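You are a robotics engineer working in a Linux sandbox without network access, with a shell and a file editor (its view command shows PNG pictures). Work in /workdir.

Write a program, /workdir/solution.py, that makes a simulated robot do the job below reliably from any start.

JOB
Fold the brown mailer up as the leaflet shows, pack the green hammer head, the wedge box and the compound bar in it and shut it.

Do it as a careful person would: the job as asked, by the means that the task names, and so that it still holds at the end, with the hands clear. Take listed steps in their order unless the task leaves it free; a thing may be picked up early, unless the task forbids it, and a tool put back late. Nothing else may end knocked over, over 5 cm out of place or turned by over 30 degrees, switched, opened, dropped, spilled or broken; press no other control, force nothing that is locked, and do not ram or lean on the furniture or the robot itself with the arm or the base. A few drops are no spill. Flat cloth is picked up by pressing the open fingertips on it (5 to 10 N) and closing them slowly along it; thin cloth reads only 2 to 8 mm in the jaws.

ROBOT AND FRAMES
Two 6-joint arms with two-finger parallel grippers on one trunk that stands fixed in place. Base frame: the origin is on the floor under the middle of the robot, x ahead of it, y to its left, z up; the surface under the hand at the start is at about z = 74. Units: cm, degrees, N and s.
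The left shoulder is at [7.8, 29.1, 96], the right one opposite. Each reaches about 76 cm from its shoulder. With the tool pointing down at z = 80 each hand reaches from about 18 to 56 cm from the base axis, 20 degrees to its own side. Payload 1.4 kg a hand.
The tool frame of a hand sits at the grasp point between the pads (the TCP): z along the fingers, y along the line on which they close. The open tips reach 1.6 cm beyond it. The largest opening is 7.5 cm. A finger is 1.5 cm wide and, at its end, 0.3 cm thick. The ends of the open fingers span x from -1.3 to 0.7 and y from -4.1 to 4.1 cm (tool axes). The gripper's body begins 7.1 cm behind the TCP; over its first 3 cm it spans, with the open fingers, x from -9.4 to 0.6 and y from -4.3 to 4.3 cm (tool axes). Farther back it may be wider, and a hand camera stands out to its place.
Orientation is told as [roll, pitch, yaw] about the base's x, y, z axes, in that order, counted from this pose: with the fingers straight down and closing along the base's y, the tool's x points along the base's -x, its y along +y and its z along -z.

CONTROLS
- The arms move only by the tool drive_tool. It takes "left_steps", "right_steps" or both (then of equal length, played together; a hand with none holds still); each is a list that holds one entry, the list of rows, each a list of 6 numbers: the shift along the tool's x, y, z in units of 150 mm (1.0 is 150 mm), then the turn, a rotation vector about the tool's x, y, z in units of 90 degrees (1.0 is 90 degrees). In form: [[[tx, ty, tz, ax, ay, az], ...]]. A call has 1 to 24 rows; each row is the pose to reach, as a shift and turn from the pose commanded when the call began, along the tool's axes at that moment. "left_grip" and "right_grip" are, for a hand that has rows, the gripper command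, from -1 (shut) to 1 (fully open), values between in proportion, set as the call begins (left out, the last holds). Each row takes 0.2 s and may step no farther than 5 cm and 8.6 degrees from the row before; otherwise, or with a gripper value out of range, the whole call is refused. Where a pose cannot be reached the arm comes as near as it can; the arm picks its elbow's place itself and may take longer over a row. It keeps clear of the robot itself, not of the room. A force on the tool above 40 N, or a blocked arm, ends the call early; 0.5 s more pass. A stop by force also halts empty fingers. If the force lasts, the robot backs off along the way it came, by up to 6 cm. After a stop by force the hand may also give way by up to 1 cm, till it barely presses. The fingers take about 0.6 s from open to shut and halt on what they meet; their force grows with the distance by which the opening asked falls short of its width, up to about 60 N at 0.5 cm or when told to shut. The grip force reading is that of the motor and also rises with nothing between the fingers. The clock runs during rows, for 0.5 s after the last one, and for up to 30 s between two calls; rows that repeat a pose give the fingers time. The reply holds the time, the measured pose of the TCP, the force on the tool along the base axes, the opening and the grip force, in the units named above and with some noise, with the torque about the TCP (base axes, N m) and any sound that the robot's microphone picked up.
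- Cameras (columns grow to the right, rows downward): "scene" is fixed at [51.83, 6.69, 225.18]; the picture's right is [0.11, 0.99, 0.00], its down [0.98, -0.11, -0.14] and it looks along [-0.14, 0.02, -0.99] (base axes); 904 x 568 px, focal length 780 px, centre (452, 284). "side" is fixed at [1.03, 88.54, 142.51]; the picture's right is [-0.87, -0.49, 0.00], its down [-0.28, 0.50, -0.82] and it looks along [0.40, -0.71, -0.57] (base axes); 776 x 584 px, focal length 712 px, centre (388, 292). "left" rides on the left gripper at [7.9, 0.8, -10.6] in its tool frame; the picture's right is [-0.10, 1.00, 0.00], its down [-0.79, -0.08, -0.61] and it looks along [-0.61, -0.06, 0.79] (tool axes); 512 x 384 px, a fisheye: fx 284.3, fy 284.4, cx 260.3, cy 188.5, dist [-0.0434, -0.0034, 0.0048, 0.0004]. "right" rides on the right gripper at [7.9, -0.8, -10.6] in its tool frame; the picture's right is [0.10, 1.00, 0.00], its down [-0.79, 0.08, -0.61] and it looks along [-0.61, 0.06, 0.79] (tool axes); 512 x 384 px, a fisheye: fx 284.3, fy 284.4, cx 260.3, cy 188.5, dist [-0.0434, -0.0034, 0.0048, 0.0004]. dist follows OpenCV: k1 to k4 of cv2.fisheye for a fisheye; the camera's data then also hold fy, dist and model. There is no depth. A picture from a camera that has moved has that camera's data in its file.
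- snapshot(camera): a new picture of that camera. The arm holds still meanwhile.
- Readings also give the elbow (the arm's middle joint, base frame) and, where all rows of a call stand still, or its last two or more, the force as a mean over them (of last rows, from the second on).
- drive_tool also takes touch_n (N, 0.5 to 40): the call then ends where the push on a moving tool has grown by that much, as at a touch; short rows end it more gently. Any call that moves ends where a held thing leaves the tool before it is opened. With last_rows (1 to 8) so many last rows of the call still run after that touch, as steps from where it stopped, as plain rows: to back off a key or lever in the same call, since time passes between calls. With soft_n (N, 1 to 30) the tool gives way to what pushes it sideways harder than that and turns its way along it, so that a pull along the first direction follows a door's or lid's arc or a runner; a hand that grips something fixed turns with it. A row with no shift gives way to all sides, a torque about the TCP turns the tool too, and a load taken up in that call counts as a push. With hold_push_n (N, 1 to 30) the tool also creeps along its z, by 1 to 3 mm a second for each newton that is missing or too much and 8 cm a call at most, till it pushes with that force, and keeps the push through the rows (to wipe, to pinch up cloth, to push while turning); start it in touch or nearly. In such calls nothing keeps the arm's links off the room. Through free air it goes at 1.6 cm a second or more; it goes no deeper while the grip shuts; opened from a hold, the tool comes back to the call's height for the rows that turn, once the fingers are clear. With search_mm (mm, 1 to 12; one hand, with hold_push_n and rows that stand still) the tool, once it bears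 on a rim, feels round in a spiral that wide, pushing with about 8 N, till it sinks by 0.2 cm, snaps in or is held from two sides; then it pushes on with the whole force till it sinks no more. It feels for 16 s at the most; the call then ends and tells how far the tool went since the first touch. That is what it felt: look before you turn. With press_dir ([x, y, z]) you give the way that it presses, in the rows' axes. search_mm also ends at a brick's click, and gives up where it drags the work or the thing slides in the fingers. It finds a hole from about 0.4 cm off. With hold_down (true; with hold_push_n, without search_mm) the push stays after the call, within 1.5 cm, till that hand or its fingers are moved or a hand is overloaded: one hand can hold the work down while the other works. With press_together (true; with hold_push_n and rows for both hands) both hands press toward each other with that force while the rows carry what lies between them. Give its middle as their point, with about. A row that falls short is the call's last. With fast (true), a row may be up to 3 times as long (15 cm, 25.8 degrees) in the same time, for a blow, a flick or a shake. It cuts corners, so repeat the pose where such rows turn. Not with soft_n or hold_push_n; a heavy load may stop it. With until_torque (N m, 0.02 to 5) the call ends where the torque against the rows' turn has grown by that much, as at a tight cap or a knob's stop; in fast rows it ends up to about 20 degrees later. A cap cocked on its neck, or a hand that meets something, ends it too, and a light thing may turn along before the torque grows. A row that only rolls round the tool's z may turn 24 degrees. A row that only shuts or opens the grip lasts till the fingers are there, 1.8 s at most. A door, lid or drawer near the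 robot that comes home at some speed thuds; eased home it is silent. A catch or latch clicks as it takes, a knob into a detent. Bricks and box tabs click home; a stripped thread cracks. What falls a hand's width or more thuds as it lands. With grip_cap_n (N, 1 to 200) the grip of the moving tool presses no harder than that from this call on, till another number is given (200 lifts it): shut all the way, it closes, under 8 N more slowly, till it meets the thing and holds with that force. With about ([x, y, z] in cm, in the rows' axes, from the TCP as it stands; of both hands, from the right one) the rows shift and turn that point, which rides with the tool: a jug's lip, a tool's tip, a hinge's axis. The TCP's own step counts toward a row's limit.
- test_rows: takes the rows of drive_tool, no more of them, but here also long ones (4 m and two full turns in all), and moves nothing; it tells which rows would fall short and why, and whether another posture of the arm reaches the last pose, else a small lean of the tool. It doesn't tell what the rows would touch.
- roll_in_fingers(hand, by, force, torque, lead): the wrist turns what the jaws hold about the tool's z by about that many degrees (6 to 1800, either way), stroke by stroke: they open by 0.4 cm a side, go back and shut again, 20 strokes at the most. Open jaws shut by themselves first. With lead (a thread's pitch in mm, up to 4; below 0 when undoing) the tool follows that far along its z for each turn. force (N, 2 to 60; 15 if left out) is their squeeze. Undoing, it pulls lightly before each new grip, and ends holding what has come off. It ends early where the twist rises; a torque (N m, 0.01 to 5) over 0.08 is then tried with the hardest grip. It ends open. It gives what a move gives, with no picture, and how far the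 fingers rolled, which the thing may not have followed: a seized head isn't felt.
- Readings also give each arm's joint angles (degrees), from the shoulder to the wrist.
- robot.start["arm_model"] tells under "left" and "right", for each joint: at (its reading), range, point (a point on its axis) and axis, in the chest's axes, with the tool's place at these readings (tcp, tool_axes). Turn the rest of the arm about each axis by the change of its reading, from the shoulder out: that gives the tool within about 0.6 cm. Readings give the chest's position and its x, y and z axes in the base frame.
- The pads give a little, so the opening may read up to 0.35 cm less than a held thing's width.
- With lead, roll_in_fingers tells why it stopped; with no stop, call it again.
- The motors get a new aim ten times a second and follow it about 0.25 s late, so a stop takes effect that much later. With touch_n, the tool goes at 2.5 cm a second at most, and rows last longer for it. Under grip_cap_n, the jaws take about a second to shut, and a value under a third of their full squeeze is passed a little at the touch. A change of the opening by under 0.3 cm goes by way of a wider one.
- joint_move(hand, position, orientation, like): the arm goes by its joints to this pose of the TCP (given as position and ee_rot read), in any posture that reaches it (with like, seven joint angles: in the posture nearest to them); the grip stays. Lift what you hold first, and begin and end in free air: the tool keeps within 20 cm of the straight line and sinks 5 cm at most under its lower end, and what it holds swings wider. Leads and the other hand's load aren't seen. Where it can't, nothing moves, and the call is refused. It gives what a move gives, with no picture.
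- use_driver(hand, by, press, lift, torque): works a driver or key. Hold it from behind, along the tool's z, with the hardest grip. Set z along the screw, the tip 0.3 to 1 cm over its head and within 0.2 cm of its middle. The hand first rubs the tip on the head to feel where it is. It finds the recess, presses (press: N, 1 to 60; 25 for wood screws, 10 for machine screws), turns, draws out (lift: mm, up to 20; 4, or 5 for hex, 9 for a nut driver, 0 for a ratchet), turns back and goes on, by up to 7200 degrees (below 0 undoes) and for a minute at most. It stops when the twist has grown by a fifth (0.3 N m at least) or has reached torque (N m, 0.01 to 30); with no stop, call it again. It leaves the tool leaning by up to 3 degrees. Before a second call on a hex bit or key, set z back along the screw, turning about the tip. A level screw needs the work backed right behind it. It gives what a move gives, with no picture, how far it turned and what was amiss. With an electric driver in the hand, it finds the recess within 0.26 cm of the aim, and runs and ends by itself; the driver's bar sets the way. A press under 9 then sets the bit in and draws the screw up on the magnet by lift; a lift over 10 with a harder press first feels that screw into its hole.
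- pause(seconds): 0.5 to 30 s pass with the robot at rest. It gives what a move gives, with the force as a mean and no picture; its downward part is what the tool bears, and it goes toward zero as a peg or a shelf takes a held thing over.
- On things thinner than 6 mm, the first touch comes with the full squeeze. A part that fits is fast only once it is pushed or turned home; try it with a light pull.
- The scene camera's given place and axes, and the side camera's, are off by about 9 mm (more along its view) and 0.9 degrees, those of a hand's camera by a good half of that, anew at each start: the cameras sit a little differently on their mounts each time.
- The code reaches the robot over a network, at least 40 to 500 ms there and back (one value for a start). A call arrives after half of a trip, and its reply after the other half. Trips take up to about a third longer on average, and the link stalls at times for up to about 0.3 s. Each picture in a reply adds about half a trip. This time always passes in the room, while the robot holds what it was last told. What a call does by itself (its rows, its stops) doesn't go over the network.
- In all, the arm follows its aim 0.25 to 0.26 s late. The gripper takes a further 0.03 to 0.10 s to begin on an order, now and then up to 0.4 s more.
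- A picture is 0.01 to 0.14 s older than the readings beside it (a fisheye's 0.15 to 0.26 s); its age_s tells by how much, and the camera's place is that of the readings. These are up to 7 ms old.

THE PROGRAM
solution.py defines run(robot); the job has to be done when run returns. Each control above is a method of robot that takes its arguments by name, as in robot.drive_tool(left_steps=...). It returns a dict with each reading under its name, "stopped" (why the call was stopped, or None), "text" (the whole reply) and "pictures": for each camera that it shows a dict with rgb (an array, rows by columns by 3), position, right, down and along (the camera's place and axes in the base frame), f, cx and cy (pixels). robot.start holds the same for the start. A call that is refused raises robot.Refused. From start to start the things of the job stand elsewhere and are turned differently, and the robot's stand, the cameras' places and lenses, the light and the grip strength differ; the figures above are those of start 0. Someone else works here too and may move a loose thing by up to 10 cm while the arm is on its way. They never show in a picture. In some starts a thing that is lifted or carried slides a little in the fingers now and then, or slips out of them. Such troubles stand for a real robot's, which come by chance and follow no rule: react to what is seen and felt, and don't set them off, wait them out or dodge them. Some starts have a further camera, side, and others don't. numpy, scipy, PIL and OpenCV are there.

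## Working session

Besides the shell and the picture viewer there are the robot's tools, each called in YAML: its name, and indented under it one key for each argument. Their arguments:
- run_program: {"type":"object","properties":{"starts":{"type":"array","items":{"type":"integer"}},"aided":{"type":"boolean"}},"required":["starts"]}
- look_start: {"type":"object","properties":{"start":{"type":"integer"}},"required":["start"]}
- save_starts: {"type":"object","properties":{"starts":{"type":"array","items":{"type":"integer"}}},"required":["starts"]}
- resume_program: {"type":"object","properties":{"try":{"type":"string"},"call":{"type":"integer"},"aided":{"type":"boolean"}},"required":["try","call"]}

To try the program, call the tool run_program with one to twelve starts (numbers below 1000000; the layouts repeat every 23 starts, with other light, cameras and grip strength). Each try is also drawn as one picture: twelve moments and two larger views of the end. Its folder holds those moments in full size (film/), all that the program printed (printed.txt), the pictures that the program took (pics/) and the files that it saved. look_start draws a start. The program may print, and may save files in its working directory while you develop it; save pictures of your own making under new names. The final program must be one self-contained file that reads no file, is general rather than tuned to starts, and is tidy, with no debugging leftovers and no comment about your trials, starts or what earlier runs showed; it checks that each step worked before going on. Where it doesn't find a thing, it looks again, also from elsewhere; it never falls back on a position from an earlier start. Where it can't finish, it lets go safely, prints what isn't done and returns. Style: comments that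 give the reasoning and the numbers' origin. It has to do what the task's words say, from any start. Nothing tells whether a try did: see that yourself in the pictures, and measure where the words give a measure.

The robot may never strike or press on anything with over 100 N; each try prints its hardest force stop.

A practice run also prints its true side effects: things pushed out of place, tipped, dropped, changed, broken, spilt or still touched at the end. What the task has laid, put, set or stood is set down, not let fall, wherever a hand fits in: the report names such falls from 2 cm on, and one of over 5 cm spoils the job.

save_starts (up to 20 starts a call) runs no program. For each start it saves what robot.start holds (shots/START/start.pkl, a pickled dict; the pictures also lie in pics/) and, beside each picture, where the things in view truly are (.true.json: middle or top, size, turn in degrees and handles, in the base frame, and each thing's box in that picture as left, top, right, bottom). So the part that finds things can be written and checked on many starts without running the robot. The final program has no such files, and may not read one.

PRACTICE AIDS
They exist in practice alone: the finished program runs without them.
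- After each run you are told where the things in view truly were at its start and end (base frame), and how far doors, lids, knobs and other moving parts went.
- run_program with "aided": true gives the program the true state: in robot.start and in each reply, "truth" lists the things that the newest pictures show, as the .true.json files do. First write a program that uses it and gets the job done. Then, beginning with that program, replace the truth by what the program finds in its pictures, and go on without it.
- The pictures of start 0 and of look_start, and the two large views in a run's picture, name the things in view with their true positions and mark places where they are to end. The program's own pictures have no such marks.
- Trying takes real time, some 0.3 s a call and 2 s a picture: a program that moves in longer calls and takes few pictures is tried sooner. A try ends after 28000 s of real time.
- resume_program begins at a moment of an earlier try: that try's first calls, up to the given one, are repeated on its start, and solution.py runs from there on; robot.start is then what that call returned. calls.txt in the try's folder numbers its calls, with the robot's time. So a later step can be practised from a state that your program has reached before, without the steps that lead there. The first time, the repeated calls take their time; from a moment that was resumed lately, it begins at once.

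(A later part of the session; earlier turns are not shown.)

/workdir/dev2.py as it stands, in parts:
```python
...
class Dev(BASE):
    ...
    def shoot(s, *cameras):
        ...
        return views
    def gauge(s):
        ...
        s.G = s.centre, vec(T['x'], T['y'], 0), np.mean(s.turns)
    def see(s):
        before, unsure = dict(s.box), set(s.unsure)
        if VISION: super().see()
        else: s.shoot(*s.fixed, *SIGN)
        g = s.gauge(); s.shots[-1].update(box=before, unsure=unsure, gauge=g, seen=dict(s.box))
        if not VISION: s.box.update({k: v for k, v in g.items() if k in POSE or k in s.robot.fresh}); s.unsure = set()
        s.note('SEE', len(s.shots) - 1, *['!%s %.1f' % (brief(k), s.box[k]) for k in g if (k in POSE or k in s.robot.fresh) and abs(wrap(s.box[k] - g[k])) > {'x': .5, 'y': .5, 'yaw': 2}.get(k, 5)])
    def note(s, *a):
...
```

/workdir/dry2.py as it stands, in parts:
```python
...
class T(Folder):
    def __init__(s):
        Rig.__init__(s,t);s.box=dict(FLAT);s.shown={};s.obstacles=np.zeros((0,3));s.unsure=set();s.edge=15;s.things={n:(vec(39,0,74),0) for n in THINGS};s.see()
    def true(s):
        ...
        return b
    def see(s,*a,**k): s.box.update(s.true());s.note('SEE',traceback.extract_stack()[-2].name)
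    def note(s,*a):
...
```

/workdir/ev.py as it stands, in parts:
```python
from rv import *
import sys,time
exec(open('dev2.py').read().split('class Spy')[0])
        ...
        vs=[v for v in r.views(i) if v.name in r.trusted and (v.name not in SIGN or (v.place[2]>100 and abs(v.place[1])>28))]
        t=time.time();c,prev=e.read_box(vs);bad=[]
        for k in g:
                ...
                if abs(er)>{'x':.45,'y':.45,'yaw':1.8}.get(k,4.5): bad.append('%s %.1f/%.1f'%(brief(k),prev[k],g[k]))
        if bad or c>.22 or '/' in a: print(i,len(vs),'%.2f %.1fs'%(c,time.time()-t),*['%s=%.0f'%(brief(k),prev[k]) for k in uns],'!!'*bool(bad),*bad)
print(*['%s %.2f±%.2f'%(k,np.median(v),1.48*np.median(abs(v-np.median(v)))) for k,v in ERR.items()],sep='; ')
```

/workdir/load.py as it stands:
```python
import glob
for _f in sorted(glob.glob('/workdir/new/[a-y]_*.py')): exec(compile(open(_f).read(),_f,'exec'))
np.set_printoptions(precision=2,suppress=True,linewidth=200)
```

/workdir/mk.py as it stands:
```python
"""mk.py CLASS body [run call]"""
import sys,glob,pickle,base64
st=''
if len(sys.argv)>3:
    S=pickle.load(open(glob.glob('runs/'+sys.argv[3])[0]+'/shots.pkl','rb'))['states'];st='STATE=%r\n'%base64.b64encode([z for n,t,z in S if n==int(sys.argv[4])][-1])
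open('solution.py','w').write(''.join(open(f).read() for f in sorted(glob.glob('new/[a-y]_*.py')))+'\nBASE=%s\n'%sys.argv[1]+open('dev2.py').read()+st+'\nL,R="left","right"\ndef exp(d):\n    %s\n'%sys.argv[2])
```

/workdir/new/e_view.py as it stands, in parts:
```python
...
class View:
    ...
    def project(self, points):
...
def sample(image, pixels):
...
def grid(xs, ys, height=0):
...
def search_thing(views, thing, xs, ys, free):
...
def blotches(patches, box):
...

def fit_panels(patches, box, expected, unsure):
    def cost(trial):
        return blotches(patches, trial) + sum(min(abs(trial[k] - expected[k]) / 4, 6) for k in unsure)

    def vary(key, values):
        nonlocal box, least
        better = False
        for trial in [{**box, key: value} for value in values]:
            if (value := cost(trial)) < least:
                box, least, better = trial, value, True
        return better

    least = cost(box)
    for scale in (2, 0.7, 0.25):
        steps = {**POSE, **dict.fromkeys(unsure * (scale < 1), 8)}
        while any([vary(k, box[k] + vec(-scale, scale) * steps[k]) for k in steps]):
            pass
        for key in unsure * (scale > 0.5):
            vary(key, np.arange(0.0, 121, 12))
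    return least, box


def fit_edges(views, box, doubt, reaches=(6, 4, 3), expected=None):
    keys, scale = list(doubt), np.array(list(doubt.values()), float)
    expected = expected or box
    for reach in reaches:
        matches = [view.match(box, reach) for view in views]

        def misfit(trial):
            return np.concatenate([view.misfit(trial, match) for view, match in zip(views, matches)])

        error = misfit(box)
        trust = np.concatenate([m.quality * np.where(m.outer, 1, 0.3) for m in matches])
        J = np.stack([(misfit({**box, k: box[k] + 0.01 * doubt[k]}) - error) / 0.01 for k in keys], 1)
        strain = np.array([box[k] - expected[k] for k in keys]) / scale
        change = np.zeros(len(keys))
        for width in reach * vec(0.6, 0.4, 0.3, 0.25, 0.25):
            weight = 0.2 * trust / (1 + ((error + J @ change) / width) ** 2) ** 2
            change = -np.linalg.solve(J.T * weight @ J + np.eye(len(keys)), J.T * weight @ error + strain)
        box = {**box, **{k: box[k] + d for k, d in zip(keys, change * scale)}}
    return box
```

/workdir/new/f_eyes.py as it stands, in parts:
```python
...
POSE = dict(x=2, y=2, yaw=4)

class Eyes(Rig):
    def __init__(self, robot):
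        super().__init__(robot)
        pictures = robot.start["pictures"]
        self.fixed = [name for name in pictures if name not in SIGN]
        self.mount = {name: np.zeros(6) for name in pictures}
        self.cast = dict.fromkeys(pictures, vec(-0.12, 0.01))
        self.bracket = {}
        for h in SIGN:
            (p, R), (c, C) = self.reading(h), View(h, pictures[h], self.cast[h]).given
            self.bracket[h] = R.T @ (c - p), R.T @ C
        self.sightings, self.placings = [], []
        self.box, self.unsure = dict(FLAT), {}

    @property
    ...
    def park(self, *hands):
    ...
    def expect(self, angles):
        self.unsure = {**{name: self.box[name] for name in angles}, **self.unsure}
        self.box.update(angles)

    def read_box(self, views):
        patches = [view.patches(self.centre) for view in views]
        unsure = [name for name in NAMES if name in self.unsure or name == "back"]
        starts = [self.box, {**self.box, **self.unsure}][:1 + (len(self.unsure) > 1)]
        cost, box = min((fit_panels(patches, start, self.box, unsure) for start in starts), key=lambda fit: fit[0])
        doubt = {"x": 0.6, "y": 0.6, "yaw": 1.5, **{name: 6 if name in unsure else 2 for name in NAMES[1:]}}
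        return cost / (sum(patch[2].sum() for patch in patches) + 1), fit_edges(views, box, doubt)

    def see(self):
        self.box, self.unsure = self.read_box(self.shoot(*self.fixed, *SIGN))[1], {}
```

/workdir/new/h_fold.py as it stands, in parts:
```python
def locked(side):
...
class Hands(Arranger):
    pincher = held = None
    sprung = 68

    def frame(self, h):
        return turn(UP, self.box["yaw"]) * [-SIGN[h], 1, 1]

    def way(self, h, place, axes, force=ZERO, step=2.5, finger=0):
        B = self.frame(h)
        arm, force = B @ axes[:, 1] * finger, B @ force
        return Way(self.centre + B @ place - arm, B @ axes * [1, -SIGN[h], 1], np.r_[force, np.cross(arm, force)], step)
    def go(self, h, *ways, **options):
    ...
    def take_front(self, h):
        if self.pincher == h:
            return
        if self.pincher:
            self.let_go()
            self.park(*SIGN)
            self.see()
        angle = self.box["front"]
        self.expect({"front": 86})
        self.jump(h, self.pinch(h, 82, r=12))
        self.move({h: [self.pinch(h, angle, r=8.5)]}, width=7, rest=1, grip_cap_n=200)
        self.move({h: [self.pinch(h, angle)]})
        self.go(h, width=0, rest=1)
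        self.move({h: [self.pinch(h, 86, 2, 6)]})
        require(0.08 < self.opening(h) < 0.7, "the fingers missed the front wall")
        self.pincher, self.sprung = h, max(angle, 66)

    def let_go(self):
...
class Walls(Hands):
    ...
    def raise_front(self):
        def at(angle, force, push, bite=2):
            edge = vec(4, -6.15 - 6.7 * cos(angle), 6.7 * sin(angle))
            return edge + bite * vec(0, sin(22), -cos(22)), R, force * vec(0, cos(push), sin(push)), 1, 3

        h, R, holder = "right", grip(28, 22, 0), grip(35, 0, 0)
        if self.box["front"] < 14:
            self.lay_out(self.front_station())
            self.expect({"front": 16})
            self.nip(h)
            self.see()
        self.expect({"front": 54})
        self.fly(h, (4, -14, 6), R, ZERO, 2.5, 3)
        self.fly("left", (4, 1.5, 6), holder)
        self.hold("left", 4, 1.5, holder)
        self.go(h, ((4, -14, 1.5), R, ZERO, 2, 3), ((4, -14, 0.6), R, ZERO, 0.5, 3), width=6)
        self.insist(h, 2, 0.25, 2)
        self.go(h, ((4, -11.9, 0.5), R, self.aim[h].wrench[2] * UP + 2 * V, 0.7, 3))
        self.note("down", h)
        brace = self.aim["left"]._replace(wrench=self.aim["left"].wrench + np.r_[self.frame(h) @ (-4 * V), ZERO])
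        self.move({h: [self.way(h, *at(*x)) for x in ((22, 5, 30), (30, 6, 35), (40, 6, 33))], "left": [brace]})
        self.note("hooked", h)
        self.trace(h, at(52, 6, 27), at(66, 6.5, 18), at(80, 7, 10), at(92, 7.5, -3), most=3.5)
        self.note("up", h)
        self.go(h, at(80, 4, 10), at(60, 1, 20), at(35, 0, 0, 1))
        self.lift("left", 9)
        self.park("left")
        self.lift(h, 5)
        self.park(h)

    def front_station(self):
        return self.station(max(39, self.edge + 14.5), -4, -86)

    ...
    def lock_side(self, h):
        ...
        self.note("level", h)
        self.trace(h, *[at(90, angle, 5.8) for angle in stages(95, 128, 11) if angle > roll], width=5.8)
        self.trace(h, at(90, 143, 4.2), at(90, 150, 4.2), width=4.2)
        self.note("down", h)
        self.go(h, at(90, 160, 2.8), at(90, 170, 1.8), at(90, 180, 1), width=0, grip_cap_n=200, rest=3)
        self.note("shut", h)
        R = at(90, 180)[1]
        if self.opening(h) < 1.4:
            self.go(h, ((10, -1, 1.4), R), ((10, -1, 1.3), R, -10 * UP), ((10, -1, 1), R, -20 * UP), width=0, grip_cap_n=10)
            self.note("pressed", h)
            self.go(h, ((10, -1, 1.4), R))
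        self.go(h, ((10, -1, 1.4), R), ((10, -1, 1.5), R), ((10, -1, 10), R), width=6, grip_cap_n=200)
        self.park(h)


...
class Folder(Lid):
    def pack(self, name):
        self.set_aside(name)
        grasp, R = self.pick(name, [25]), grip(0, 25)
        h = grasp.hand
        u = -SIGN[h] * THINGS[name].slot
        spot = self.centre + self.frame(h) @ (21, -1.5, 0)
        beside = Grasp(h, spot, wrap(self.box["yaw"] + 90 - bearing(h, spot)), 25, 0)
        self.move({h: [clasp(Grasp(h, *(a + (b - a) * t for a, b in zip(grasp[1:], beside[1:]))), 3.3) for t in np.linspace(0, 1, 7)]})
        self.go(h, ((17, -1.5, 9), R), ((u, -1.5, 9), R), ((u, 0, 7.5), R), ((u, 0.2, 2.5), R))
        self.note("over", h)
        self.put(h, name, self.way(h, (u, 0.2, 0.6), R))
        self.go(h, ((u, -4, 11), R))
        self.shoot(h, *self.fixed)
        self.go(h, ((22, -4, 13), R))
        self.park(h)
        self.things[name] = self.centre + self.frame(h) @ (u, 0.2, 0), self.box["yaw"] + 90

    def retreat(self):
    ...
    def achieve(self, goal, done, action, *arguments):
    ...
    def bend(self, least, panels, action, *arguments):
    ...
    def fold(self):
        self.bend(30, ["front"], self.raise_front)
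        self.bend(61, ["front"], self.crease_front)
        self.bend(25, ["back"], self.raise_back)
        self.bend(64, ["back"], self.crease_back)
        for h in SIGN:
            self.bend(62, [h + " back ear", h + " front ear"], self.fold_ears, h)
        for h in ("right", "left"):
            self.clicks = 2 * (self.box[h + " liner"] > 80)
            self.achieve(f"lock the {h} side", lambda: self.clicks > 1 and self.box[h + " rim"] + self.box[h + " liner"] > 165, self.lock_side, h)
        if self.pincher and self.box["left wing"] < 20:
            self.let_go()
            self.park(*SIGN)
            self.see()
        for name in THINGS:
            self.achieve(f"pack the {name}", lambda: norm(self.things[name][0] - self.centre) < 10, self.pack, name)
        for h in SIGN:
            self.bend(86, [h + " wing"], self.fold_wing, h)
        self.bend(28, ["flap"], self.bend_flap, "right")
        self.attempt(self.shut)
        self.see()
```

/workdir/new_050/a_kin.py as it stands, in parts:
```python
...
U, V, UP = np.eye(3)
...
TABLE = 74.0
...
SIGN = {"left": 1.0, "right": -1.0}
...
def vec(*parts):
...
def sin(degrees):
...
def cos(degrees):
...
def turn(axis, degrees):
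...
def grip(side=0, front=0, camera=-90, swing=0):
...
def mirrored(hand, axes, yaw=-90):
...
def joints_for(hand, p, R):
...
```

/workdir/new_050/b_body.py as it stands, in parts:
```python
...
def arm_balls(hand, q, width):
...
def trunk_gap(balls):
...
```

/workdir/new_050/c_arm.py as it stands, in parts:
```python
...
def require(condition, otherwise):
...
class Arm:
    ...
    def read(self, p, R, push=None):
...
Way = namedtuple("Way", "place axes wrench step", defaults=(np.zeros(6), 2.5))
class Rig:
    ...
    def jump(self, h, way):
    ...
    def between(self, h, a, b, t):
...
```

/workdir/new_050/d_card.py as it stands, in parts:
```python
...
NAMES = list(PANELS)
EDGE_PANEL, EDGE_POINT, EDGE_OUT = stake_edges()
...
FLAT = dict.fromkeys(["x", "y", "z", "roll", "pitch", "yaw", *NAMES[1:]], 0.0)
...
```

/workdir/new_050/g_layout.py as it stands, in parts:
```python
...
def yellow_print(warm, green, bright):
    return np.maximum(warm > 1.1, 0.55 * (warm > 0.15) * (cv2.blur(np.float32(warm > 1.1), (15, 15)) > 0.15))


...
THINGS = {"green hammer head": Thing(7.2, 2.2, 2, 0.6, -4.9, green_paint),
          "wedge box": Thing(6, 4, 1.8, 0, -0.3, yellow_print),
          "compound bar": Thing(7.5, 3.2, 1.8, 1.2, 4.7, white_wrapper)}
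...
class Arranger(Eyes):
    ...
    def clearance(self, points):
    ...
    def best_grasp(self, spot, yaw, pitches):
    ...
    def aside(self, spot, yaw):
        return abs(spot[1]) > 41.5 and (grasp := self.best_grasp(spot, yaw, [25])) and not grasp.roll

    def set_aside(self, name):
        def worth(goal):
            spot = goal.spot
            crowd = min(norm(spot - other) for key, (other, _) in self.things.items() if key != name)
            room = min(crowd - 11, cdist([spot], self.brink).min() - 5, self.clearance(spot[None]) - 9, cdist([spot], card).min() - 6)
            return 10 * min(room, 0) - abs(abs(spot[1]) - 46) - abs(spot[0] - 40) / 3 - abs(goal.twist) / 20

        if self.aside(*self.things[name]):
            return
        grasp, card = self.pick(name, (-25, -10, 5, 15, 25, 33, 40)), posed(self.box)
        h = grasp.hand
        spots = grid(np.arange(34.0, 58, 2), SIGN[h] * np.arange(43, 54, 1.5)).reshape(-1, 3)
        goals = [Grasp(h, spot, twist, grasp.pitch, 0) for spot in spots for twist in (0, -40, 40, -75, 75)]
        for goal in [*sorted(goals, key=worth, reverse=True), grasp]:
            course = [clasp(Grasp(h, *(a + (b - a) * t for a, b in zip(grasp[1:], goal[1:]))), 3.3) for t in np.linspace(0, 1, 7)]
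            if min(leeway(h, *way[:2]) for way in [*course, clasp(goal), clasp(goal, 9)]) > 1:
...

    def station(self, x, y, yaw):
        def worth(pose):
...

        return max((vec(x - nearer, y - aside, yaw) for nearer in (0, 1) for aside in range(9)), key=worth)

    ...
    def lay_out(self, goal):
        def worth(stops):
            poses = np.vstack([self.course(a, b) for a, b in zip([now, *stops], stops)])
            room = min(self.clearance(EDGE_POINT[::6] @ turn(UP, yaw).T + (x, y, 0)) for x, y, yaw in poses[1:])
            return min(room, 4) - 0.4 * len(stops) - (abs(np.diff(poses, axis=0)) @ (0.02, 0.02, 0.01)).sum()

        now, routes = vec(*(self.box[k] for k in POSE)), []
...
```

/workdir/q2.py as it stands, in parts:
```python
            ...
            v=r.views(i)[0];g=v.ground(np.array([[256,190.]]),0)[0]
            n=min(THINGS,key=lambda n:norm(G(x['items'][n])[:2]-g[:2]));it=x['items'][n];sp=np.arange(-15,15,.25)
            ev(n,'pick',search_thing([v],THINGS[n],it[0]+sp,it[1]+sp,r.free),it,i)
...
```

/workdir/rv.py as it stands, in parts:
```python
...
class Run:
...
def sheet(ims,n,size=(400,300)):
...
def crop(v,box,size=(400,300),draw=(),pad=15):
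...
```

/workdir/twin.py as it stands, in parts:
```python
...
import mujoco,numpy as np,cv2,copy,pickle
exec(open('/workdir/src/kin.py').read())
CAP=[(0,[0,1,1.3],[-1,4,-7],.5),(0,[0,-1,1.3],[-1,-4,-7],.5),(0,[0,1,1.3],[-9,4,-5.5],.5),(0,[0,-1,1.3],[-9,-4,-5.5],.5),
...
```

```bash
cd /workdir; cp -r new new_052; cat > ed.py <<'EOF'
def rep(f,*pairs):
    p='/workdir/'+(f if '.' in f else __import__('glob').glob('new/'+f+'_*.py')[0]);s=open(p).read()
    for a,b in zip(pairs[::2],pairs[1::2]):
        assert s.count(a)==1,(s.count(a),a);s=s.replace(a,b)
    open(p,'w').write(s)
EOF
python3 - <<'EOF'
from ed import rep
rep('e','''def fit_panels(patches, box, expected, unsure):
    def cost(trial):
        return blotches(patches, trial) + sum(min(abs(trial[k] - expected[k]) / 4, 6) for k in unsure)
''','''def fit_panels(patches, box, expected, loose, unsure):
    def cost(trial):
        return blotches(patches, trial) + sum(min(abs(trial[k] - expected[k]) / (2 if k in unsure else 1), 25) for k in loose)
''','''dict.fromkeys(unsure * (scale < 1), 8)''','''dict.fromkeys(loose * (scale < 1), 8)''')
rep('f','''        self.box, self.unsure = dict(FLAT), {}
''','''        self.box, self.unsure, self.fast = dict(FLAT), {}, {}
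''','''        unsure = [name for name in NAMES if name in self.unsure or name == "back"]
        starts = [self.box, {**self.box, **self.unsure}][:1 + (len(self.unsure) > 1)]
        cost, box = min((fit_panels(patches, start, self.box, unsure) for start in starts), key=lambda fit: fit[0])
        doubt = {"x": 0.6, "y": 0.6, "yaw": 1.5, **{name: 6 if name in unsure else 2 for name in NAMES[1:]}}
''','''        loose = [name for name in NAMES[1:] if name not in self.fast]
        unsure = [name for name in loose if name in self.unsure or name == "back"]
        starts = [{**self.box, **self.fast}, {**self.box, **self.unsure, **self.fast}][:1 + (len(self.unsure) > 1)]
        cost, box = min((fit_panels(patches, start, self.box, loose, unsure) for start in starts), key=lambda fit: fit[0])
        doubt = {"x": 0.6, "y": 0.6, "yaw": 1.5, **{name: 6 if name in unsure else 2 for name in loose}}
''','''    def see(self):
        self.box, self.unsure = self.read_box(self.shoot(*self.fixed, *SIGN))[1], {}
''','''    def see(self, busy=None):
        idle = [h for h in SIGN if h not in (self.pincher, busy)]
        self.park(*idle)
        views = self.shoot(*(name for name in self.fixed if name in self.trusted), *idle)
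        self.cost, box = self.read_box(views)
        if self.cost > 0.35:
            self.expect({name: self.box[name] for name in NAMES[1:]})
            for h in idle:
                self.jump(h, Way(vec(46, 27 * SIGN[h], 98), mirrored(h, grip(38, 0))))
                views += self.shoot(h)
                self.park(h)
            self.note("again", self.cost)
            self.cost, box = self.read_box(views)
        require(self.cost < 0.6, "the mailer does not look as it should")
        self.box, self.unsure = box, {}
''','''class Eyes(Rig):
''','''class Eyes(Rig):
    pincher = None

''')
rep('g','''        return abs(spot[1]) > 41.5 and (grasp := self.best_grasp(spot, yaw, [25])) and not grasp.roll''',
'''        return abs(spot[1]) > 35 and norm(spot[:2] - (40, -3)) > 36.5 and (grasp := self.best_grasp(spot, yaw, [25])) and not grasp.roll''',
'''            room = min(crowd - 11, cdist([spot], self.brink).min() - 5, self.clearance(spot[None]) - 9, cdist([spot], card).min() - 6)
            return 10 * min(room, 0) - abs(abs(spot[1]) - 46) - abs(spot[0] - 40) / 3 - abs(goal.twist) / 20
''','''            room = vec(cdist([spot], self.brink).min() - 8, crowd - 11, self.clearance(spot[None]) - 9, cdist([spot], card).min() - 7)
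            return -np.minimum(room, 0) ** 2 @ (8, 3, 3, 2) - abs(abs(spot[1]) - 46) - abs(spot[0] - 40) / 3 - abs(goal.twist) / 20
''','''grid(np.arange(34.0, 58, 2), SIGN[h] * np.arange(43, 54, 1.5))''','''grid(np.arange(28.0, 62, 2), SIGN[h] * np.arange(36, 54, 1.5))''',
'''        return max((vec(x - nearer, y - aside, yaw) for nearer in (0, 1) for aside in range(9)), key=worth)''',
'''        return max((vec(x - nearer, y - aside, yaw) for nearer in range(slack + 1) for aside in range(9)), key=worth)''',
'''    def station(self, x, y, yaw):''','''    def station(self, x, y, yaw, slack=1):''',
'''            room = min(self.clearance(EDGE_POINT[::6] @ turn(UP, yaw).T + (x, y, 0)) for x, y, yaw in poses[1:])
            return min(room, 4) - 0.4 * len(stops) - (abs(np.diff(poses, axis=0)) @ (0.02, 0.02, 0.01)).sum()
''','''            swept = np.vstack([EDGE_POINT[::6] @ turn(UP, yaw).T + (x, y, TABLE) for x, y, yaw in poses[1:]])
            room = min(self.clearance(swept), 4) + 0.3 * cdist(swept, [spot for spot, _ in self.things.values()]).min(initial=5)
            return room - 0.4 * len(stops) - (abs(np.diff(poses, axis=0)) @ (0.02, 0.02, 0.01)).sum()
''')
rep('h','''    pincher = held = None
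''','''    held = None
''','''            return edge + bite * vec(0, sin(22), -cos(22)), R, force * vec(0, cos(push), sin(push)), 1, 3

        h, R, holder = "right", grip(28, 22, 0), grip(35, 0, 0)
''','''            return edge + bite * vec(0, sin(lean), -cos(lean)), R, force * vec(0, cos(push), sin(push)), 1, 3

        h, holder = "right", grip(35, 0, 0)
''','''        self.expect({"front": 54})
''','''        for lean in (22, 18, 14, 10):
            R = grip(28, lean, 0)
            way = self.way(h, (4, -14, 0.6), R, finger=3)
            if trunk_gap(arm_balls(h, joints_for(h, *self.between(h, way, way, 0)), 6)) > 1.6:
                break
        self.note("lean", lean)
        self.expect({"front": 52})
''','''self.station(max(39, self.edge + 14.5), -4, -86)''','''self.station(max(40, self.edge + 15), -4, -86, 2)''',
'''        self.see()
        self.expect({"back": 46})''','''        self.see("right")
        self.expect({"back": 30})''','''self.bend(25, ["back"]''','''self.bend(18, ["back"]''',
'''            self.let_go()
            self.park(*SIGN)
            self.see()
        angle =''','''            self.let_go()
            self.see()
        angle =''',
'''            self.go(h, ((10, -1, 1.4), R), ((10, -1, 1.3), R, -10 * UP), ((10, -1, 1), R, -20 * UP), width=0, grip_cap_n=10)
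            self.note("pressed", h)
            self.go(h, ((10, -1, 1.4), R))
        self.go(h, ((10, -1, 1.4), R), ((10, -1, 1.5), R), ((10, -1, 10), R), width=6, grip_cap_n=200)
        self.park(h)
''','''            for force in (8, 14, 21):
                if self.clicks < 2:
                    self.go(h, ((10, -1, 1.4 - force / 50), R, -force * UP), width=0, grip_cap_n=10)
                    self.note("pressed", force, h)
            self.go(h, ((10, -1, 1.4), R))
        self.go(h, ((10, -1, 1.4), R), ((10, -1, 1.5), R), ((10, -1, 10), R), width=6, grip_cap_n=200)
        self.park(h)
        if self.clicks > 1:
            self.fast.update(locked(h))
        else:
            self.let_go()
''','''            self.clicks = 2 * (self.box[h + " liner"] > 80)
            self.achieve(f"lock the {h} side", lambda: self.clicks > 1 and self.box[h + " rim"] + self.box[h + " liner"] > 165, self.lock_side, h)
        if self.pincher and self.box["left wing"] < 20:
            self.let_go()
            self.park(*SIGN)
''','''            self.clicks = 0
            self.achieve(f"lock the {h} side", lambda: h + " liner" in self.fast, self.lock_side, h)
        if self.pincher and self.box["left wing"] < 20:
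            self.let_go()
''')
rep('dev2.py','''    def see(s):
        before, unsure = dict(s.box), set(s.unsure)
        if VISION: super().see()
        else: s.shoot(*s.fixed, *SIGN)
        g = s.gauge(); s.shots[-1].update(box=before, unsure=unsure, gauge=g, seen=dict(s.box))
        if not VISION: s.box.update({k: v for k, v in g.items() if k in POSE or k in s.robot.fresh}); s.unsure = set()
        s.note('SEE', len(s.shots) - 1,''','''    def see(s, *a):
        before, unsure = dict(s.box), dict(s.unsure)
        try: super().see(*a)
        finally: g = s.gauge(); s.shots[-1].update(box=before, unsure=unsure, gauge=g, seen=dict(s.box), used=1, fast=dict(s.fast))
        s.note('SEE', len(s.shots) - 1, s.cost,''')
rep('dry2.py','s.unsure=set()','s.unsure={};s.fast={}','''def see(s,*a,**k): s.box''','''def see(s,busy=None): s.park(*[h for h in SIGN if h not in (s.pincher,busy)]);s.box''')
rep('ev.py','''        t=time.time();''','''        e.fast={k:v for h in SIGN if g[h+' liner']>90 for k,v in locked(h).items()}
        if os.environ.get('P'): a_=np.random.rand()*360;e.box['x']+=10*cos(a_);e.box['y']+=10*sin(a_);e.box['yaw']+=np.random.uniform(-25,25)
        t=time.time();''','import sys,time','import sys,time,os','if bad or c>.22','if bad or c>.27')
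EOF
python3 ev.py '052_*' '050_*' 2>&1 | tail -40; P=1 python3 ev.py '052_*' 2>&1 | tail -30
```

```text
52 2 0.08 0.3s !! Rr -7.4/-0.1 Lr -11.0/0.7
53 2 0.09 0.4s Lbe=-7 !! Rr -7.4/-0.1 Lbe -7.4/-1.4 Lr -10.9/0.7
== 052_start19 ['scene', 'right', 'left', 'side']
46 4 0.11 0.6s ba=82 !! li -6.2/0.5 fl 7.5/0.6 Rg 6.0/0.4
47 4 0.10 0.7s fr=66 !! Lr -5.6/0.8
50 4 0.11 0.7s fr=66 !! Lbe 71.6/76.8 Lr -6.6/0.8
51 3 0.13 0.5s fr=87 !! Lr -6.3/0.8
52 3 0.13 1.0s Rbe=75 Rfe=80 !! Lr -7.7/0.7
53 3 0.13 0.3s !! Lr -7.3/0.7
54 3 0.17 0.7s Rr=82 fr=89 Rw=90 ba=85 Rbe=90 Rfe=90 Rl=98 !! Lr -5.3/0.6
55 4 0.12 0.4s fr=89 !! Lr -4.8/0.6
56 3 0.16 0.4s fr=86 !! fl 9.0/0.5
57 3 0.18 0.3s Lbe=90 Lw=90 Lfe=90 Lr=82 Ll=98 !! Rg 6.7/0.3
58 4 0.13 0.3s fr=87 !! fl 5.8/0.5
== 052_start4 ['right', 'left', 'side']
46 3 0.13 0.8s ba=28 !! Rfe 5.5/0.0
47 3 0.12 0.6s ba=30 !! Rfe 5.2/0.0
== 050_start0 ['scene', 'right', 'left', 'side']
== 050_start1 ['scene', 'right', 'left', 'side']
== 050_start10 ['scene', 'right', 'left', 'side']
== 050_start11 ['scene', 'right', 'left']
40 2 0.11 0.4s fr=81 !! Ll -5.1/0.0
41 1 0.07 0.6s fr=66 ba=1 !! fl -6.9/0.1 Ll -5.0/0.4
43 3 0.07 0.4s ba=0 !! Ll -4.7/0.4
44 3 0.08 0.7s fr=66 !! Lr 5.8/0.8 Ll -5.4/0.4
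45 2 0.08 0.3s fr=85 !! Lr 7.6/0.8
46 3 0.09 1.1s Lfe=82 Lbe=0 fr=66 !! Lr 7.2/0.7 Ll -6.0/0.3
47 2 0.10 0.4s fr=86 !! Rr -5.0/-0.1 Lr 5.4/0.7 Ll -5.8/0.3
48 2 0.11 1.3s Rfe=82 Rbe=2 !! Rr -7.1/-0.1 Lr 5.4/0.7 Ll -5.8/0.3
== 050_start12 ['scene', 'right', 'left', 'side']
== 050_start19 ['scene', 'right', 'left', 'side']
== 050_start21 ['scene', 'right', 'left', 'side']
== 050_start3 ['scene', 'right', 'left', 'side']
== 050_start4 ['scene', 'right', 'left', 'side']
49 2 0.24 0.4s ba=49 !! fl 6.6/0.4
50 4 0.15 0.9s ba=73 !! fl 6.5/0.4 Lr -5.0/0.9
54 3 0.20 0.6s fr=86 !! ba 62.0/66.5 li 7.1/0.1
55 3 0.20 1.3s Rfe=76 Rbe=74 !! li 6.9/0.1
== 050_start9 ['scene', 'right', 'left', 'side']
front -0.62±0.92; back 0.38±0.75; front ear -0.14±0.95; back ear -0.57±0.94; wall 0.40±0.92; rim -0.41±2.29; liner -0.18±1.09; x 0.03±0.04; y -0.01±0.04; yaw -0.03±0.28; lid -0.42±2.74; flap 1.38±3.79; wing 0.19±1.46
42 4 0.07 0.8s fr=65 !! Lr 4.6/-0.1
44 2 0.10 1.5s ba=11 fr=64 !! ba 11.4/2.6 li -7.4/2.0 Rg -4.2/0.4
45 4 0.08 0.9s ba=34 !! ba 34.1/29.5 li -6.3/0.3
46 4 0.10 0.7s ba=83 !! li -5.2/0.5 Rg -5.9/0.4
47 4 0.11 0.9s fr=65 !! Rg -5.7/0.4 Lg -5.2/1.1
48 3 0.26 0.5s fr=63 !! fr 63.5/86.3 ba 82.5/75.1 Rr -7.2/-0.0 Rg -5.6/0.4 x 41.8/40.4 ya -87.5/-90.6
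49 3 0.23 1.5s Lfe=79 Lbe=85 !! fr 63.8/86.5 ba 83.5/71.9 Rr -6.9/-0.0 Rg 16.8/0.4 Lbe 85.2/76.8 x 42.0/40.4 y -0.0/-0.8 ya -85.1/-90.6
50 4 0.13 1.3s fr=65 !! Rr -6.2/-0.0 Rg 8.8/0.4 Lr 6.8/0.8 Lg -6.0/1.0
51 3 0.14 0.6s fr=87 !! li -6.9/0.4 Lfe 76.9/81.4 Lr 6.5/0.8
52 3 0.15 1.4s Rfe=80 Rbe=72 !! li -6.1/0.3
53 3 0.15 0.7s !! li -5.3/0.3
54 3 0.18 0.8s Rr=82 fr=89 Rl=98 Rw=90 Rfe=90 ba=89 Rbe=90 !! li -4.5/0.7
55 4 0.28 1.2s fr=60 !! Rg 55.0/0.3 Lfe 73.1/81.1 Lbe 84.0/76.5 x 42.5/40.7 ya -86.2/-90.6
56 3 0.20 0.7s fr=86 !! fl 5.0/0.5 Rg 55.1/0.3 Lbe 82.1/76.5
57 3 0.24 0.3s Ll=98 Lbe=90 Lw=90 Lfe=90 Lr=82 !! Rg 55.0/0.3
58 4 0.20 0.5s fr=87 !! Rg 51.0/0.3
61 4 0.25 0.4s !! fl 5.4/0.5 Rg 46.9/0.3 Lg 8.8/1.3
64 4 0.22 0.6s !! fl 6.6/0.5 Rg 10.3/0.3 Lg 6.7/1.3
67 4 0.19 0.3s !! fl 6.2/0.5 Rg 7.3/0.3 Lg 6.5/1.3
70 4 0.22 0.4s !! fl 6.1/0.5 Rg 6.6/0.3 Lg 6.0/1.3
== 052_start4 ['right', 'left', 'side']
46 3 0.15 1.3s ba=29 !! Rfe 5.5/0.0 Lr -4.7/0.5 Ll -4.9/0.3
47 3 0.14 1.1s ba=25 !! li 5.6/0.2 Rfe 5.1/0.0 Lr -4.3/0.7 Ll -4.5/0.3
49 2 0.17 0.5s fr=85 !! ba 23.4/28.2
51 2 0.14 0.7s !! ba 17.3/22.4 Lw 4.8/0.3 Lr -6.4/0.7
52 2 0.16 0.5s Lbe=-1 !! Lr -6.2/0.7
53 2 0.14 0.4s !! Rw 9.1/0.5 Lr -5.8/0.7
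54 2 0.15 0.4s Lbe=-1 !! Rr -5.0/-0.1 Lr -5.7/0.7
55 2 0.15 0.3s !! Rw 7.5/0.5
front -1.21±1.39; back 0.43±5.21; front ear -0.32±1.17; back ear 0.17±1.42; wall 0.39±2.75; rim -1.30±3.55; liner 0.33±1.59; x 0.06±0.05; y -0.01±0.04; yaw -0.06±0.37; lid -0.78±4.94; flap 2.12±4.94; wing 0.42±6.39
```

```bash
cd /workdir; python3 - <<'EOF'
from ed import rep
rep('e','''    for scale in (2, 0.7, 0.25):
        steps = {**POSE, **dict.fromkeys(loose * (scale < 1), 8)}
        while any([vary(k, box[k] + vec(-scale, scale) * steps[k]) for k in steps]):
            pass
        for key in unsure * (scale > 0.5):
''','''    for scale, nudged, swept in ((2, [], []), (0.5, [], unsure), (0.7, loose, unsure), (0.25, loose, [])):
        steps = {**POSE, **dict.fromkeys(nudged, 8)}
        while any([vary(k, box[k] + vec(-scale, scale) * steps[k]) for k in steps]):
            pass
        for key in swept:
''','''def fit_edges(views, box, doubt, reaches=(6, 4, 3), expected=None):
    keys, scale = list(doubt), np.array(list(doubt.values()), float)
    expected = expected or box
''','''def fit_edges(views, box, doubt, reaches=(6, 4, 3)):
    keys, scale, expected = list(doubt), np.array(list(doubt.values()), float), box
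''')
rep('f','''dict(FLAT), {}, {}''','''dict(FLAT), {}, dict.fromkeys(NAMES[1:], 0.0)''',
'''        self.box.update(angles)
''','''        self.fast = {name: angle for name, angle in self.fast.items() if name not in angles}
        self.box.update(angles)
''','''else 2 for name in loose}}''','''else 2 for name in NAMES[1:]}}''',
'''for name in NAMES[1:]})
            for h''','''for name in NAMES[1:] if not self.fast.get(name)})
            for h''')
rep('h','''lambda: h + " liner" in self.fast''','''lambda: self.fast.get(h + " liner")''')
rep('ev.py','''e.fast={k:v for h in SIGN if g[h+' liner']>90 for k,v in locked(h).items()}''','''e.fast={**{k:v for k,v in e.fast.items() if k not in uns},**{k:v for h in SIGN if g[h+' liner']>90 for k,v in locked(h).items()}}''')
EOF
python3 ev.py '052_*' '050_*' 2>&1 | tail -40 | grep -v == ; P=1 python3 ev.py '052_*' 2>&1 | tail -30| grep -v ==
```

```text
49 2 0.10 0.2s Lbe=-5 !! Lfe 69.2/64.4
50 2 0.09 0.2s !! Lfe 69.3/64.4
53 2 0.09 0.2s Lbe=-9 !! Lbe -8.7/-1.4
52 2 0.17 0.2s Lbe=-2 !! Lfe 69.2/63.1
front -0.65±0.90; back 0.10±0.35; front ear -0.17±0.25; back ear -0.36±0.53; wall 0.00±0.24; rim -0.13±0.36; liner -0.16±0.17; x 0.04±0.04; y -0.00±0.04; yaw -0.06±0.27; lid 0.00±0.93; flap -0.37±0.35; wing -0.38±0.56
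52 3 0.12 0.4s !! Lfe 56.1/62.1
49 2 0.10 0.3s Lbe=-5 !! Lfe 70.7/64.4
50 2 0.10 0.2s !! Lfe 70.7/64.4
51 2 0.10 0.3s Lbe=-0 !! Lfe 70.6/64.4
52 2 0.12 0.2s !! fr 91.0/86.4 Lfe 70.6/64.4
51 2 0.15 0.2s !! fr 91.7/85.2
52 2 0.16 0.3s Lbe=-3 !! fr 91.5/85.4 Lfe 76.6/63.1
53 2 0.18 0.3s !! fr 90.9/86.1
55 2 0.17 0.2s !! fr 91.8/86.2
front -0.66±1.21; back 0.09±0.31; front ear -0.17±0.29; back ear -0.30±0.61; wall 0.01±0.21; rim -0.12±0.36; liner -0.13±0.14; x 0.04±0.04; y 0.00±0.04; yaw -0.02±0.32; lid -0.18±1.13; flap -0.54±0.36; wing -0.29±0.66
```

```bash
cd /workdir; cat > q11.py <<'EOF'
from rv import *
import sys
ims=[]
for n in sys.argv[1:]:
  for d in sorted(glob.glob('runs/'+n.replace('_','_start'))):
    r=Run(d[5:])
    for i,x in enumerate(r.shots):
        if x['tag'].endswith('pack'):
            vs=r.views(i);b=x['box'];sp=np.arange(-13,13,.25)
            print(d[5:],i,b['x'].round(1),b['y'].round(1),[np.round(search_thing(vs[:1],THINGS[n],b['x']+sp,b['y']+sp,r.free),2) for n in THINGS])
            ims+=[vs[0].rgb]+[crop(v,b) for v in vs[1:2]]
sheet(ims,4)
EOF
python3 q11.py 052_19
```

```text
052_start19 60 40.5 -0.5 [array([  0.45,  41.05,   4.53, 177.  ]), array([  0.  ,  27.55, -13.47, 177.  ]), array([ 0.11, 49.8 , 12.03, 18.  ])]
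052_start19 69 40.5 -0.5 [array([  0.45,  41.05,   4.78, 177.  ]), array([ 0.55, 41.55,  0.03,  0.  ]), array([ 0.  , 34.55, 10.53, 45.  ])]
```

```bash
cd /workdir; python3 q2.py 2>&1 | cut -c1-500; cat runs/052_start1/notes.txt | head -20
```

```text
runs/051_start0 [Errno 2] No such file or directory: '/workdir/runs/051_start0/shots.pkl'
('green hammer head', 'pick') 13 score [0.6  0.64] pos [0.57 0.76] yaw [1.  2.8] ['0.61 0.9 1 052_start19/59']
('green hammer head', 'seek') 21 score [0.17 0.52] pos [0.67 0.78] yaw [2. 5.] []
('green hammer head', 'all') 16 score [0.3  0.46] pos [0.46 0.99] yaw [7.  8.5] []
('wedge box', 'pick') 35 score [0.34 0.83] pos [0.26 0.52] yaw [1.  3.6] ['0.39 1.9 82 050_start3/23']
('wedge box', 'seek') 21 score [0.47 0.68] pos [0.37 0.65] yaw [3. 4.] ['0.49 1.5 64 052_start19/72', '0.49 1.5 64 052_start19/79']
('wedge box', 'all') 16 score [0.34 0.57] pos [0.21 0.38] yaw [2.  4.5] []
('compound bar', 'pick') 33 score [0.   0.45] pos [1.96 6.  ] yaw [ 8. 77.] ['0.45 2.0 11 050_start1/24', '0.43 2.0 8 050_start1/27', '0.00 21.3 12 050_start10/25', '0.06 2.5 53 050_start19/24', '0.17 16.0 33 052_start0/26', '0.15 3.7 77 052_start1/24', '0.19 3.5 77 052_start1/26', '0.26 3.4 65 052_start1/28', '0.24 3.1 77 052_start1/30', '0.16 3.4 77 052_start1/32', '0.21 3.1 77 052_start1/34', '0.21 3.4 77 052_start1/36', '0.23 3.4 77 052_start1/38', '0.24 3.1 77 052_start1/41', '0.18 3.5 77 0
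('compound bar', 'seek') 21 score [0.2  0.76] pos [ 0.46 82.69] yaw [ 1. 73.] ['0.20 83.0 76 052_start19/63', '0.20 83.0 76 052_start19/66', '0.22 82.7 73 052_start19/72', '0.22 82.7 73 052_start19/79']
('compound bar', 'all') 16 score [0.47 0.67] pos [0.39 0.52] yaw [2.  3.5] []

  calibrated 24 1 11 10 1 | t43 
  seek green hammer head None 0.56 33.2 12.4 60.0 | t43 
  seek wedge box None 0.64 32.0 -34.8 81.0 | t43 
  seek compound bar None 0.48 40.0 -48.8 168.0 | t43 
#52 set_aside green hammer head
  close green hammer head 0.77 33.2 12.15 57.0 | t49 
  got 2.19 | t55 
#62 set_aside wedge box
  close wedge box 0.52 32.25 -33.3 174.0 | t68 
  close wedge box 0.85 32.25 -34.8 81.0 | t71 
  close wedge box 0.5 32.25 -33.3 174.0 | t74 
  seek wedge box None 0.75 32.0 -34.8 84.0 | t76 
  close wedge box 0.52 32.25 -33.3 168.0 | t80 
clear the wedge box away: the wedge box is not where it was seen; trying again
  seek wedge box None 0.74 32.0 -34.8 84.0 | t85 
#87 set_aside wedge box
  close wedge box 0.51 32.25 -33.3 168.0 | t89 
  close wedge box 0.84 32.25 -34.8 81.0 | t92 
  close wedge box 0.49 32.5 -33.3 174.0 | t95 
```

View /workdir/v/a.png

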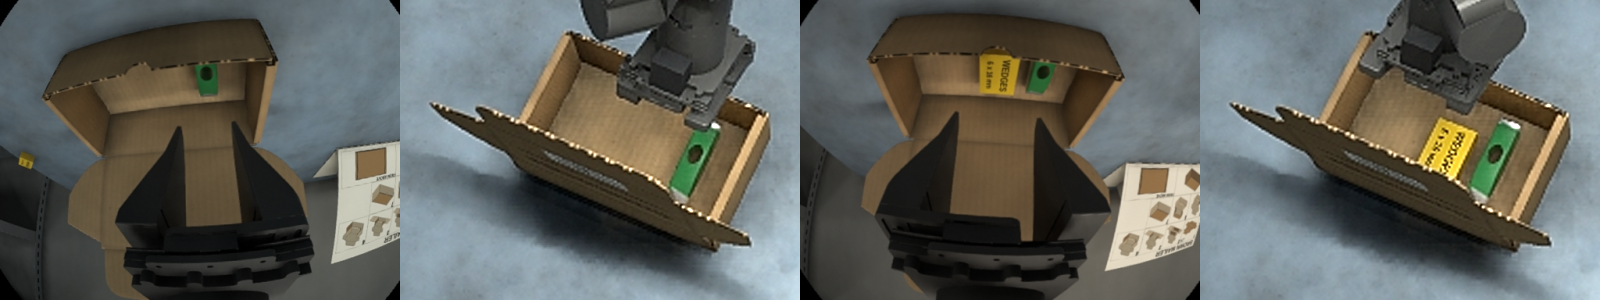

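```bash
cd /workdir; python3 - <<'EOF'
from ed import rep
rep('q2.py','''            n=min(THINGS,key=lambda n:norm(G(x['items'][n])[:2]-g[:2]));''','''            n=names.pop(0) if names else min(THINGS,key=lambda n:norm(G(x['items'][n])[:2]-g[:2]));''',
'''    cal=[''','''    names=re.findall(r'close ([a-z ]+) ',open(d+('/notes.txt' if os.path.exists(d+'/notes.txt') else '/printed.txt')).read())
    cal=[''','from rv import *','from rv import *\nimport os')
EOF
cat > t.py <<'EOF'
from rv import *
ims=[]
for n,i in (('052_start1',24),('050_start3',23),('052_start19',62),('052_start1',25)):
    r=Run(n);v=r.views(i)[0];it=r.shots[i]['items']['wedge box'];sp=np.arange(-8,8,.08)
    px=v.project(grid(it[0]+sp,it[1]+sp,1.8));rgb=np.stack([sample(v.rgb[...,k],px) for k in range(3)],-1)
    w=sample(v.warm,px);g=sample(v.green,px)
    cm=lambda a:cv2.applyColorMap(np.uint8(np.clip(a,0,1)*255),cv2.COLORMAP_JET)[...,::-1]
    ims+=[rgb,cm(w/2),cm(g/1)]
sheet(ims,6,(250,250))
EOF
python3 t.py
```

```text
(no output)
```

View /workdir/v/a.png

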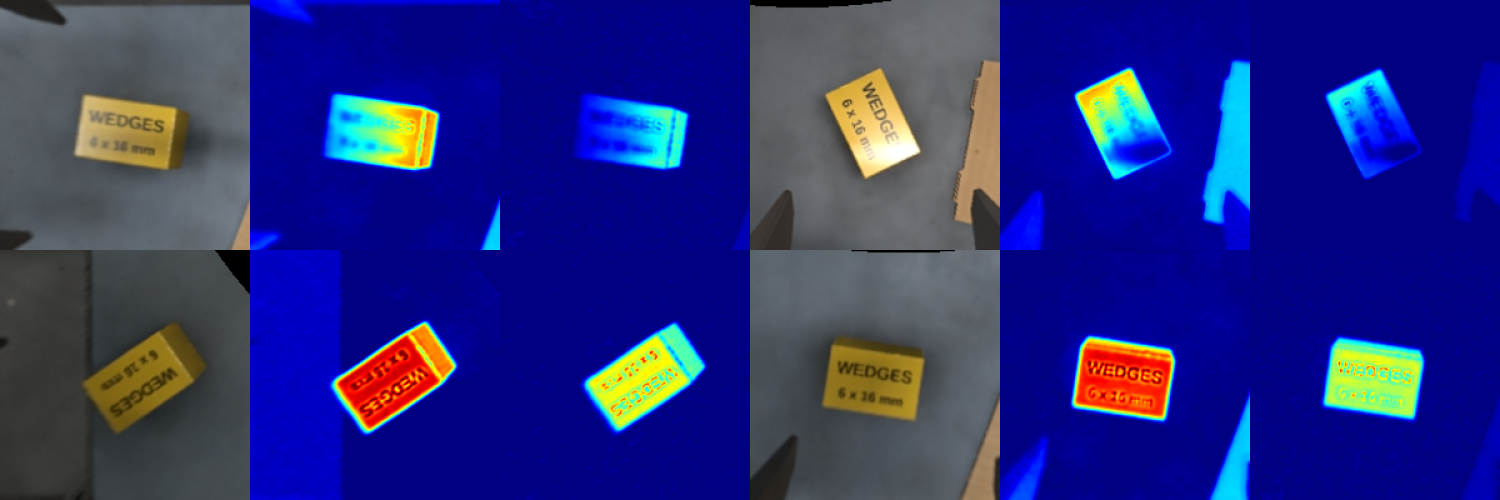

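```bash
cd /workdir; python3 - <<'EOF'
from ed import rep
rep('g','''    return np.maximum(warm > 1.1, 0.55 * (warm > 0.15) * (cv2.blur(np.float32(warm > 1.1), (15, 15)) > 0.15))
''','''    pieces, count = ndimage.label(warm > 0.22)
    share = np.bincount(pieces[warm > 1.1], minlength=count + 1) / (np.bincount(pieces.ravel()) + 1)
    return np.maximum(warm > 1.1, 0.7 * (share[pieces] > 0.1))
''')
rep('h','''        self.go(h, ((u, -4, 11), R))
        self.shoot(h, *self.fixed)
        self.go(h, ((22, -4, 13), R))
        self.park(h)
        self.things[name] = self.centre + self.frame(h) @ (u, 0.2, 0), self.box["yaw"] + 90
''','''        self.go(h, ((u, -4, 12), R), ((u, -4.5, 16), grip(0, 12)))
        span = np.arange(-13, 13, 0.25)
        score, x, y, yaw = search_thing(self.shoot(h), THINGS[name], self.box["x"] + span, self.box["y"] + span, self.free)
        self.note("inside", name, score, x, y, yaw)
        self.go(h, ((22, -4.5, 16), R))
        self.things[name] = self.centre + self.frame(h) @ (u, 0.2, 0), self.box["yaw"] + 90
''')
EOF
python3 q2.py 2>&1 | cut -c1-400; python3 mk.py Folder "d.job()"
```

```text
runs/051_start0 [Errno 2] No such file or directory: '/workdir/runs/051_start0/shots.pkl'
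('green hammer head', 'pick') 13 score [0.6  0.64] pos [0.57 0.76] yaw [1.  2.8] ['0.61 0.9 1 052_start19/59']
('green hammer head', 'seek') 21 score [0.17 0.52] pos [0.67 0.78] yaw [2. 5.] []
('green hammer head', 'all') 16 score [0.3  0.46] pos [0.46 0.99] yaw [7.  8.5] []
('wedge box', 'pick') 51 score [0.   0.84] pos [0.23 0.5 ] yaw [1. 2.] ['0.55 0.3 13 050_start0/26', '0.00 21.4 84 050_start1/25']
('wedge box', 'seek') 21 score [0.51 0.69] pos [0.27 0.64] yaw [1. 3.] []
('wedge box', 'all') 16 score [0.39 0.58] pos [0.21 0.37] yaw [2.  3.5] []
('compound bar', 'pick') 17 score [0.08 0.85] pos [0.43 0.72] yaw [1. 2.] ['0.08 6.6 58 052_start19/71']
('compound bar', 'seek') 21 score [0.2  0.76] pos [ 0.46 82.69] yaw [ 1. 73.] ['0.20 83.0 76 052_start19/63', '0.20 83.0 76 052_start19/66', '0.22 82.7 73 052_start19/72', '0.22 82.7 73 052_start19/79']
('compound bar', 'all') 16 score [0.47 0.67] pos [0.39 0.52] yaw [2.  3.5] []
```

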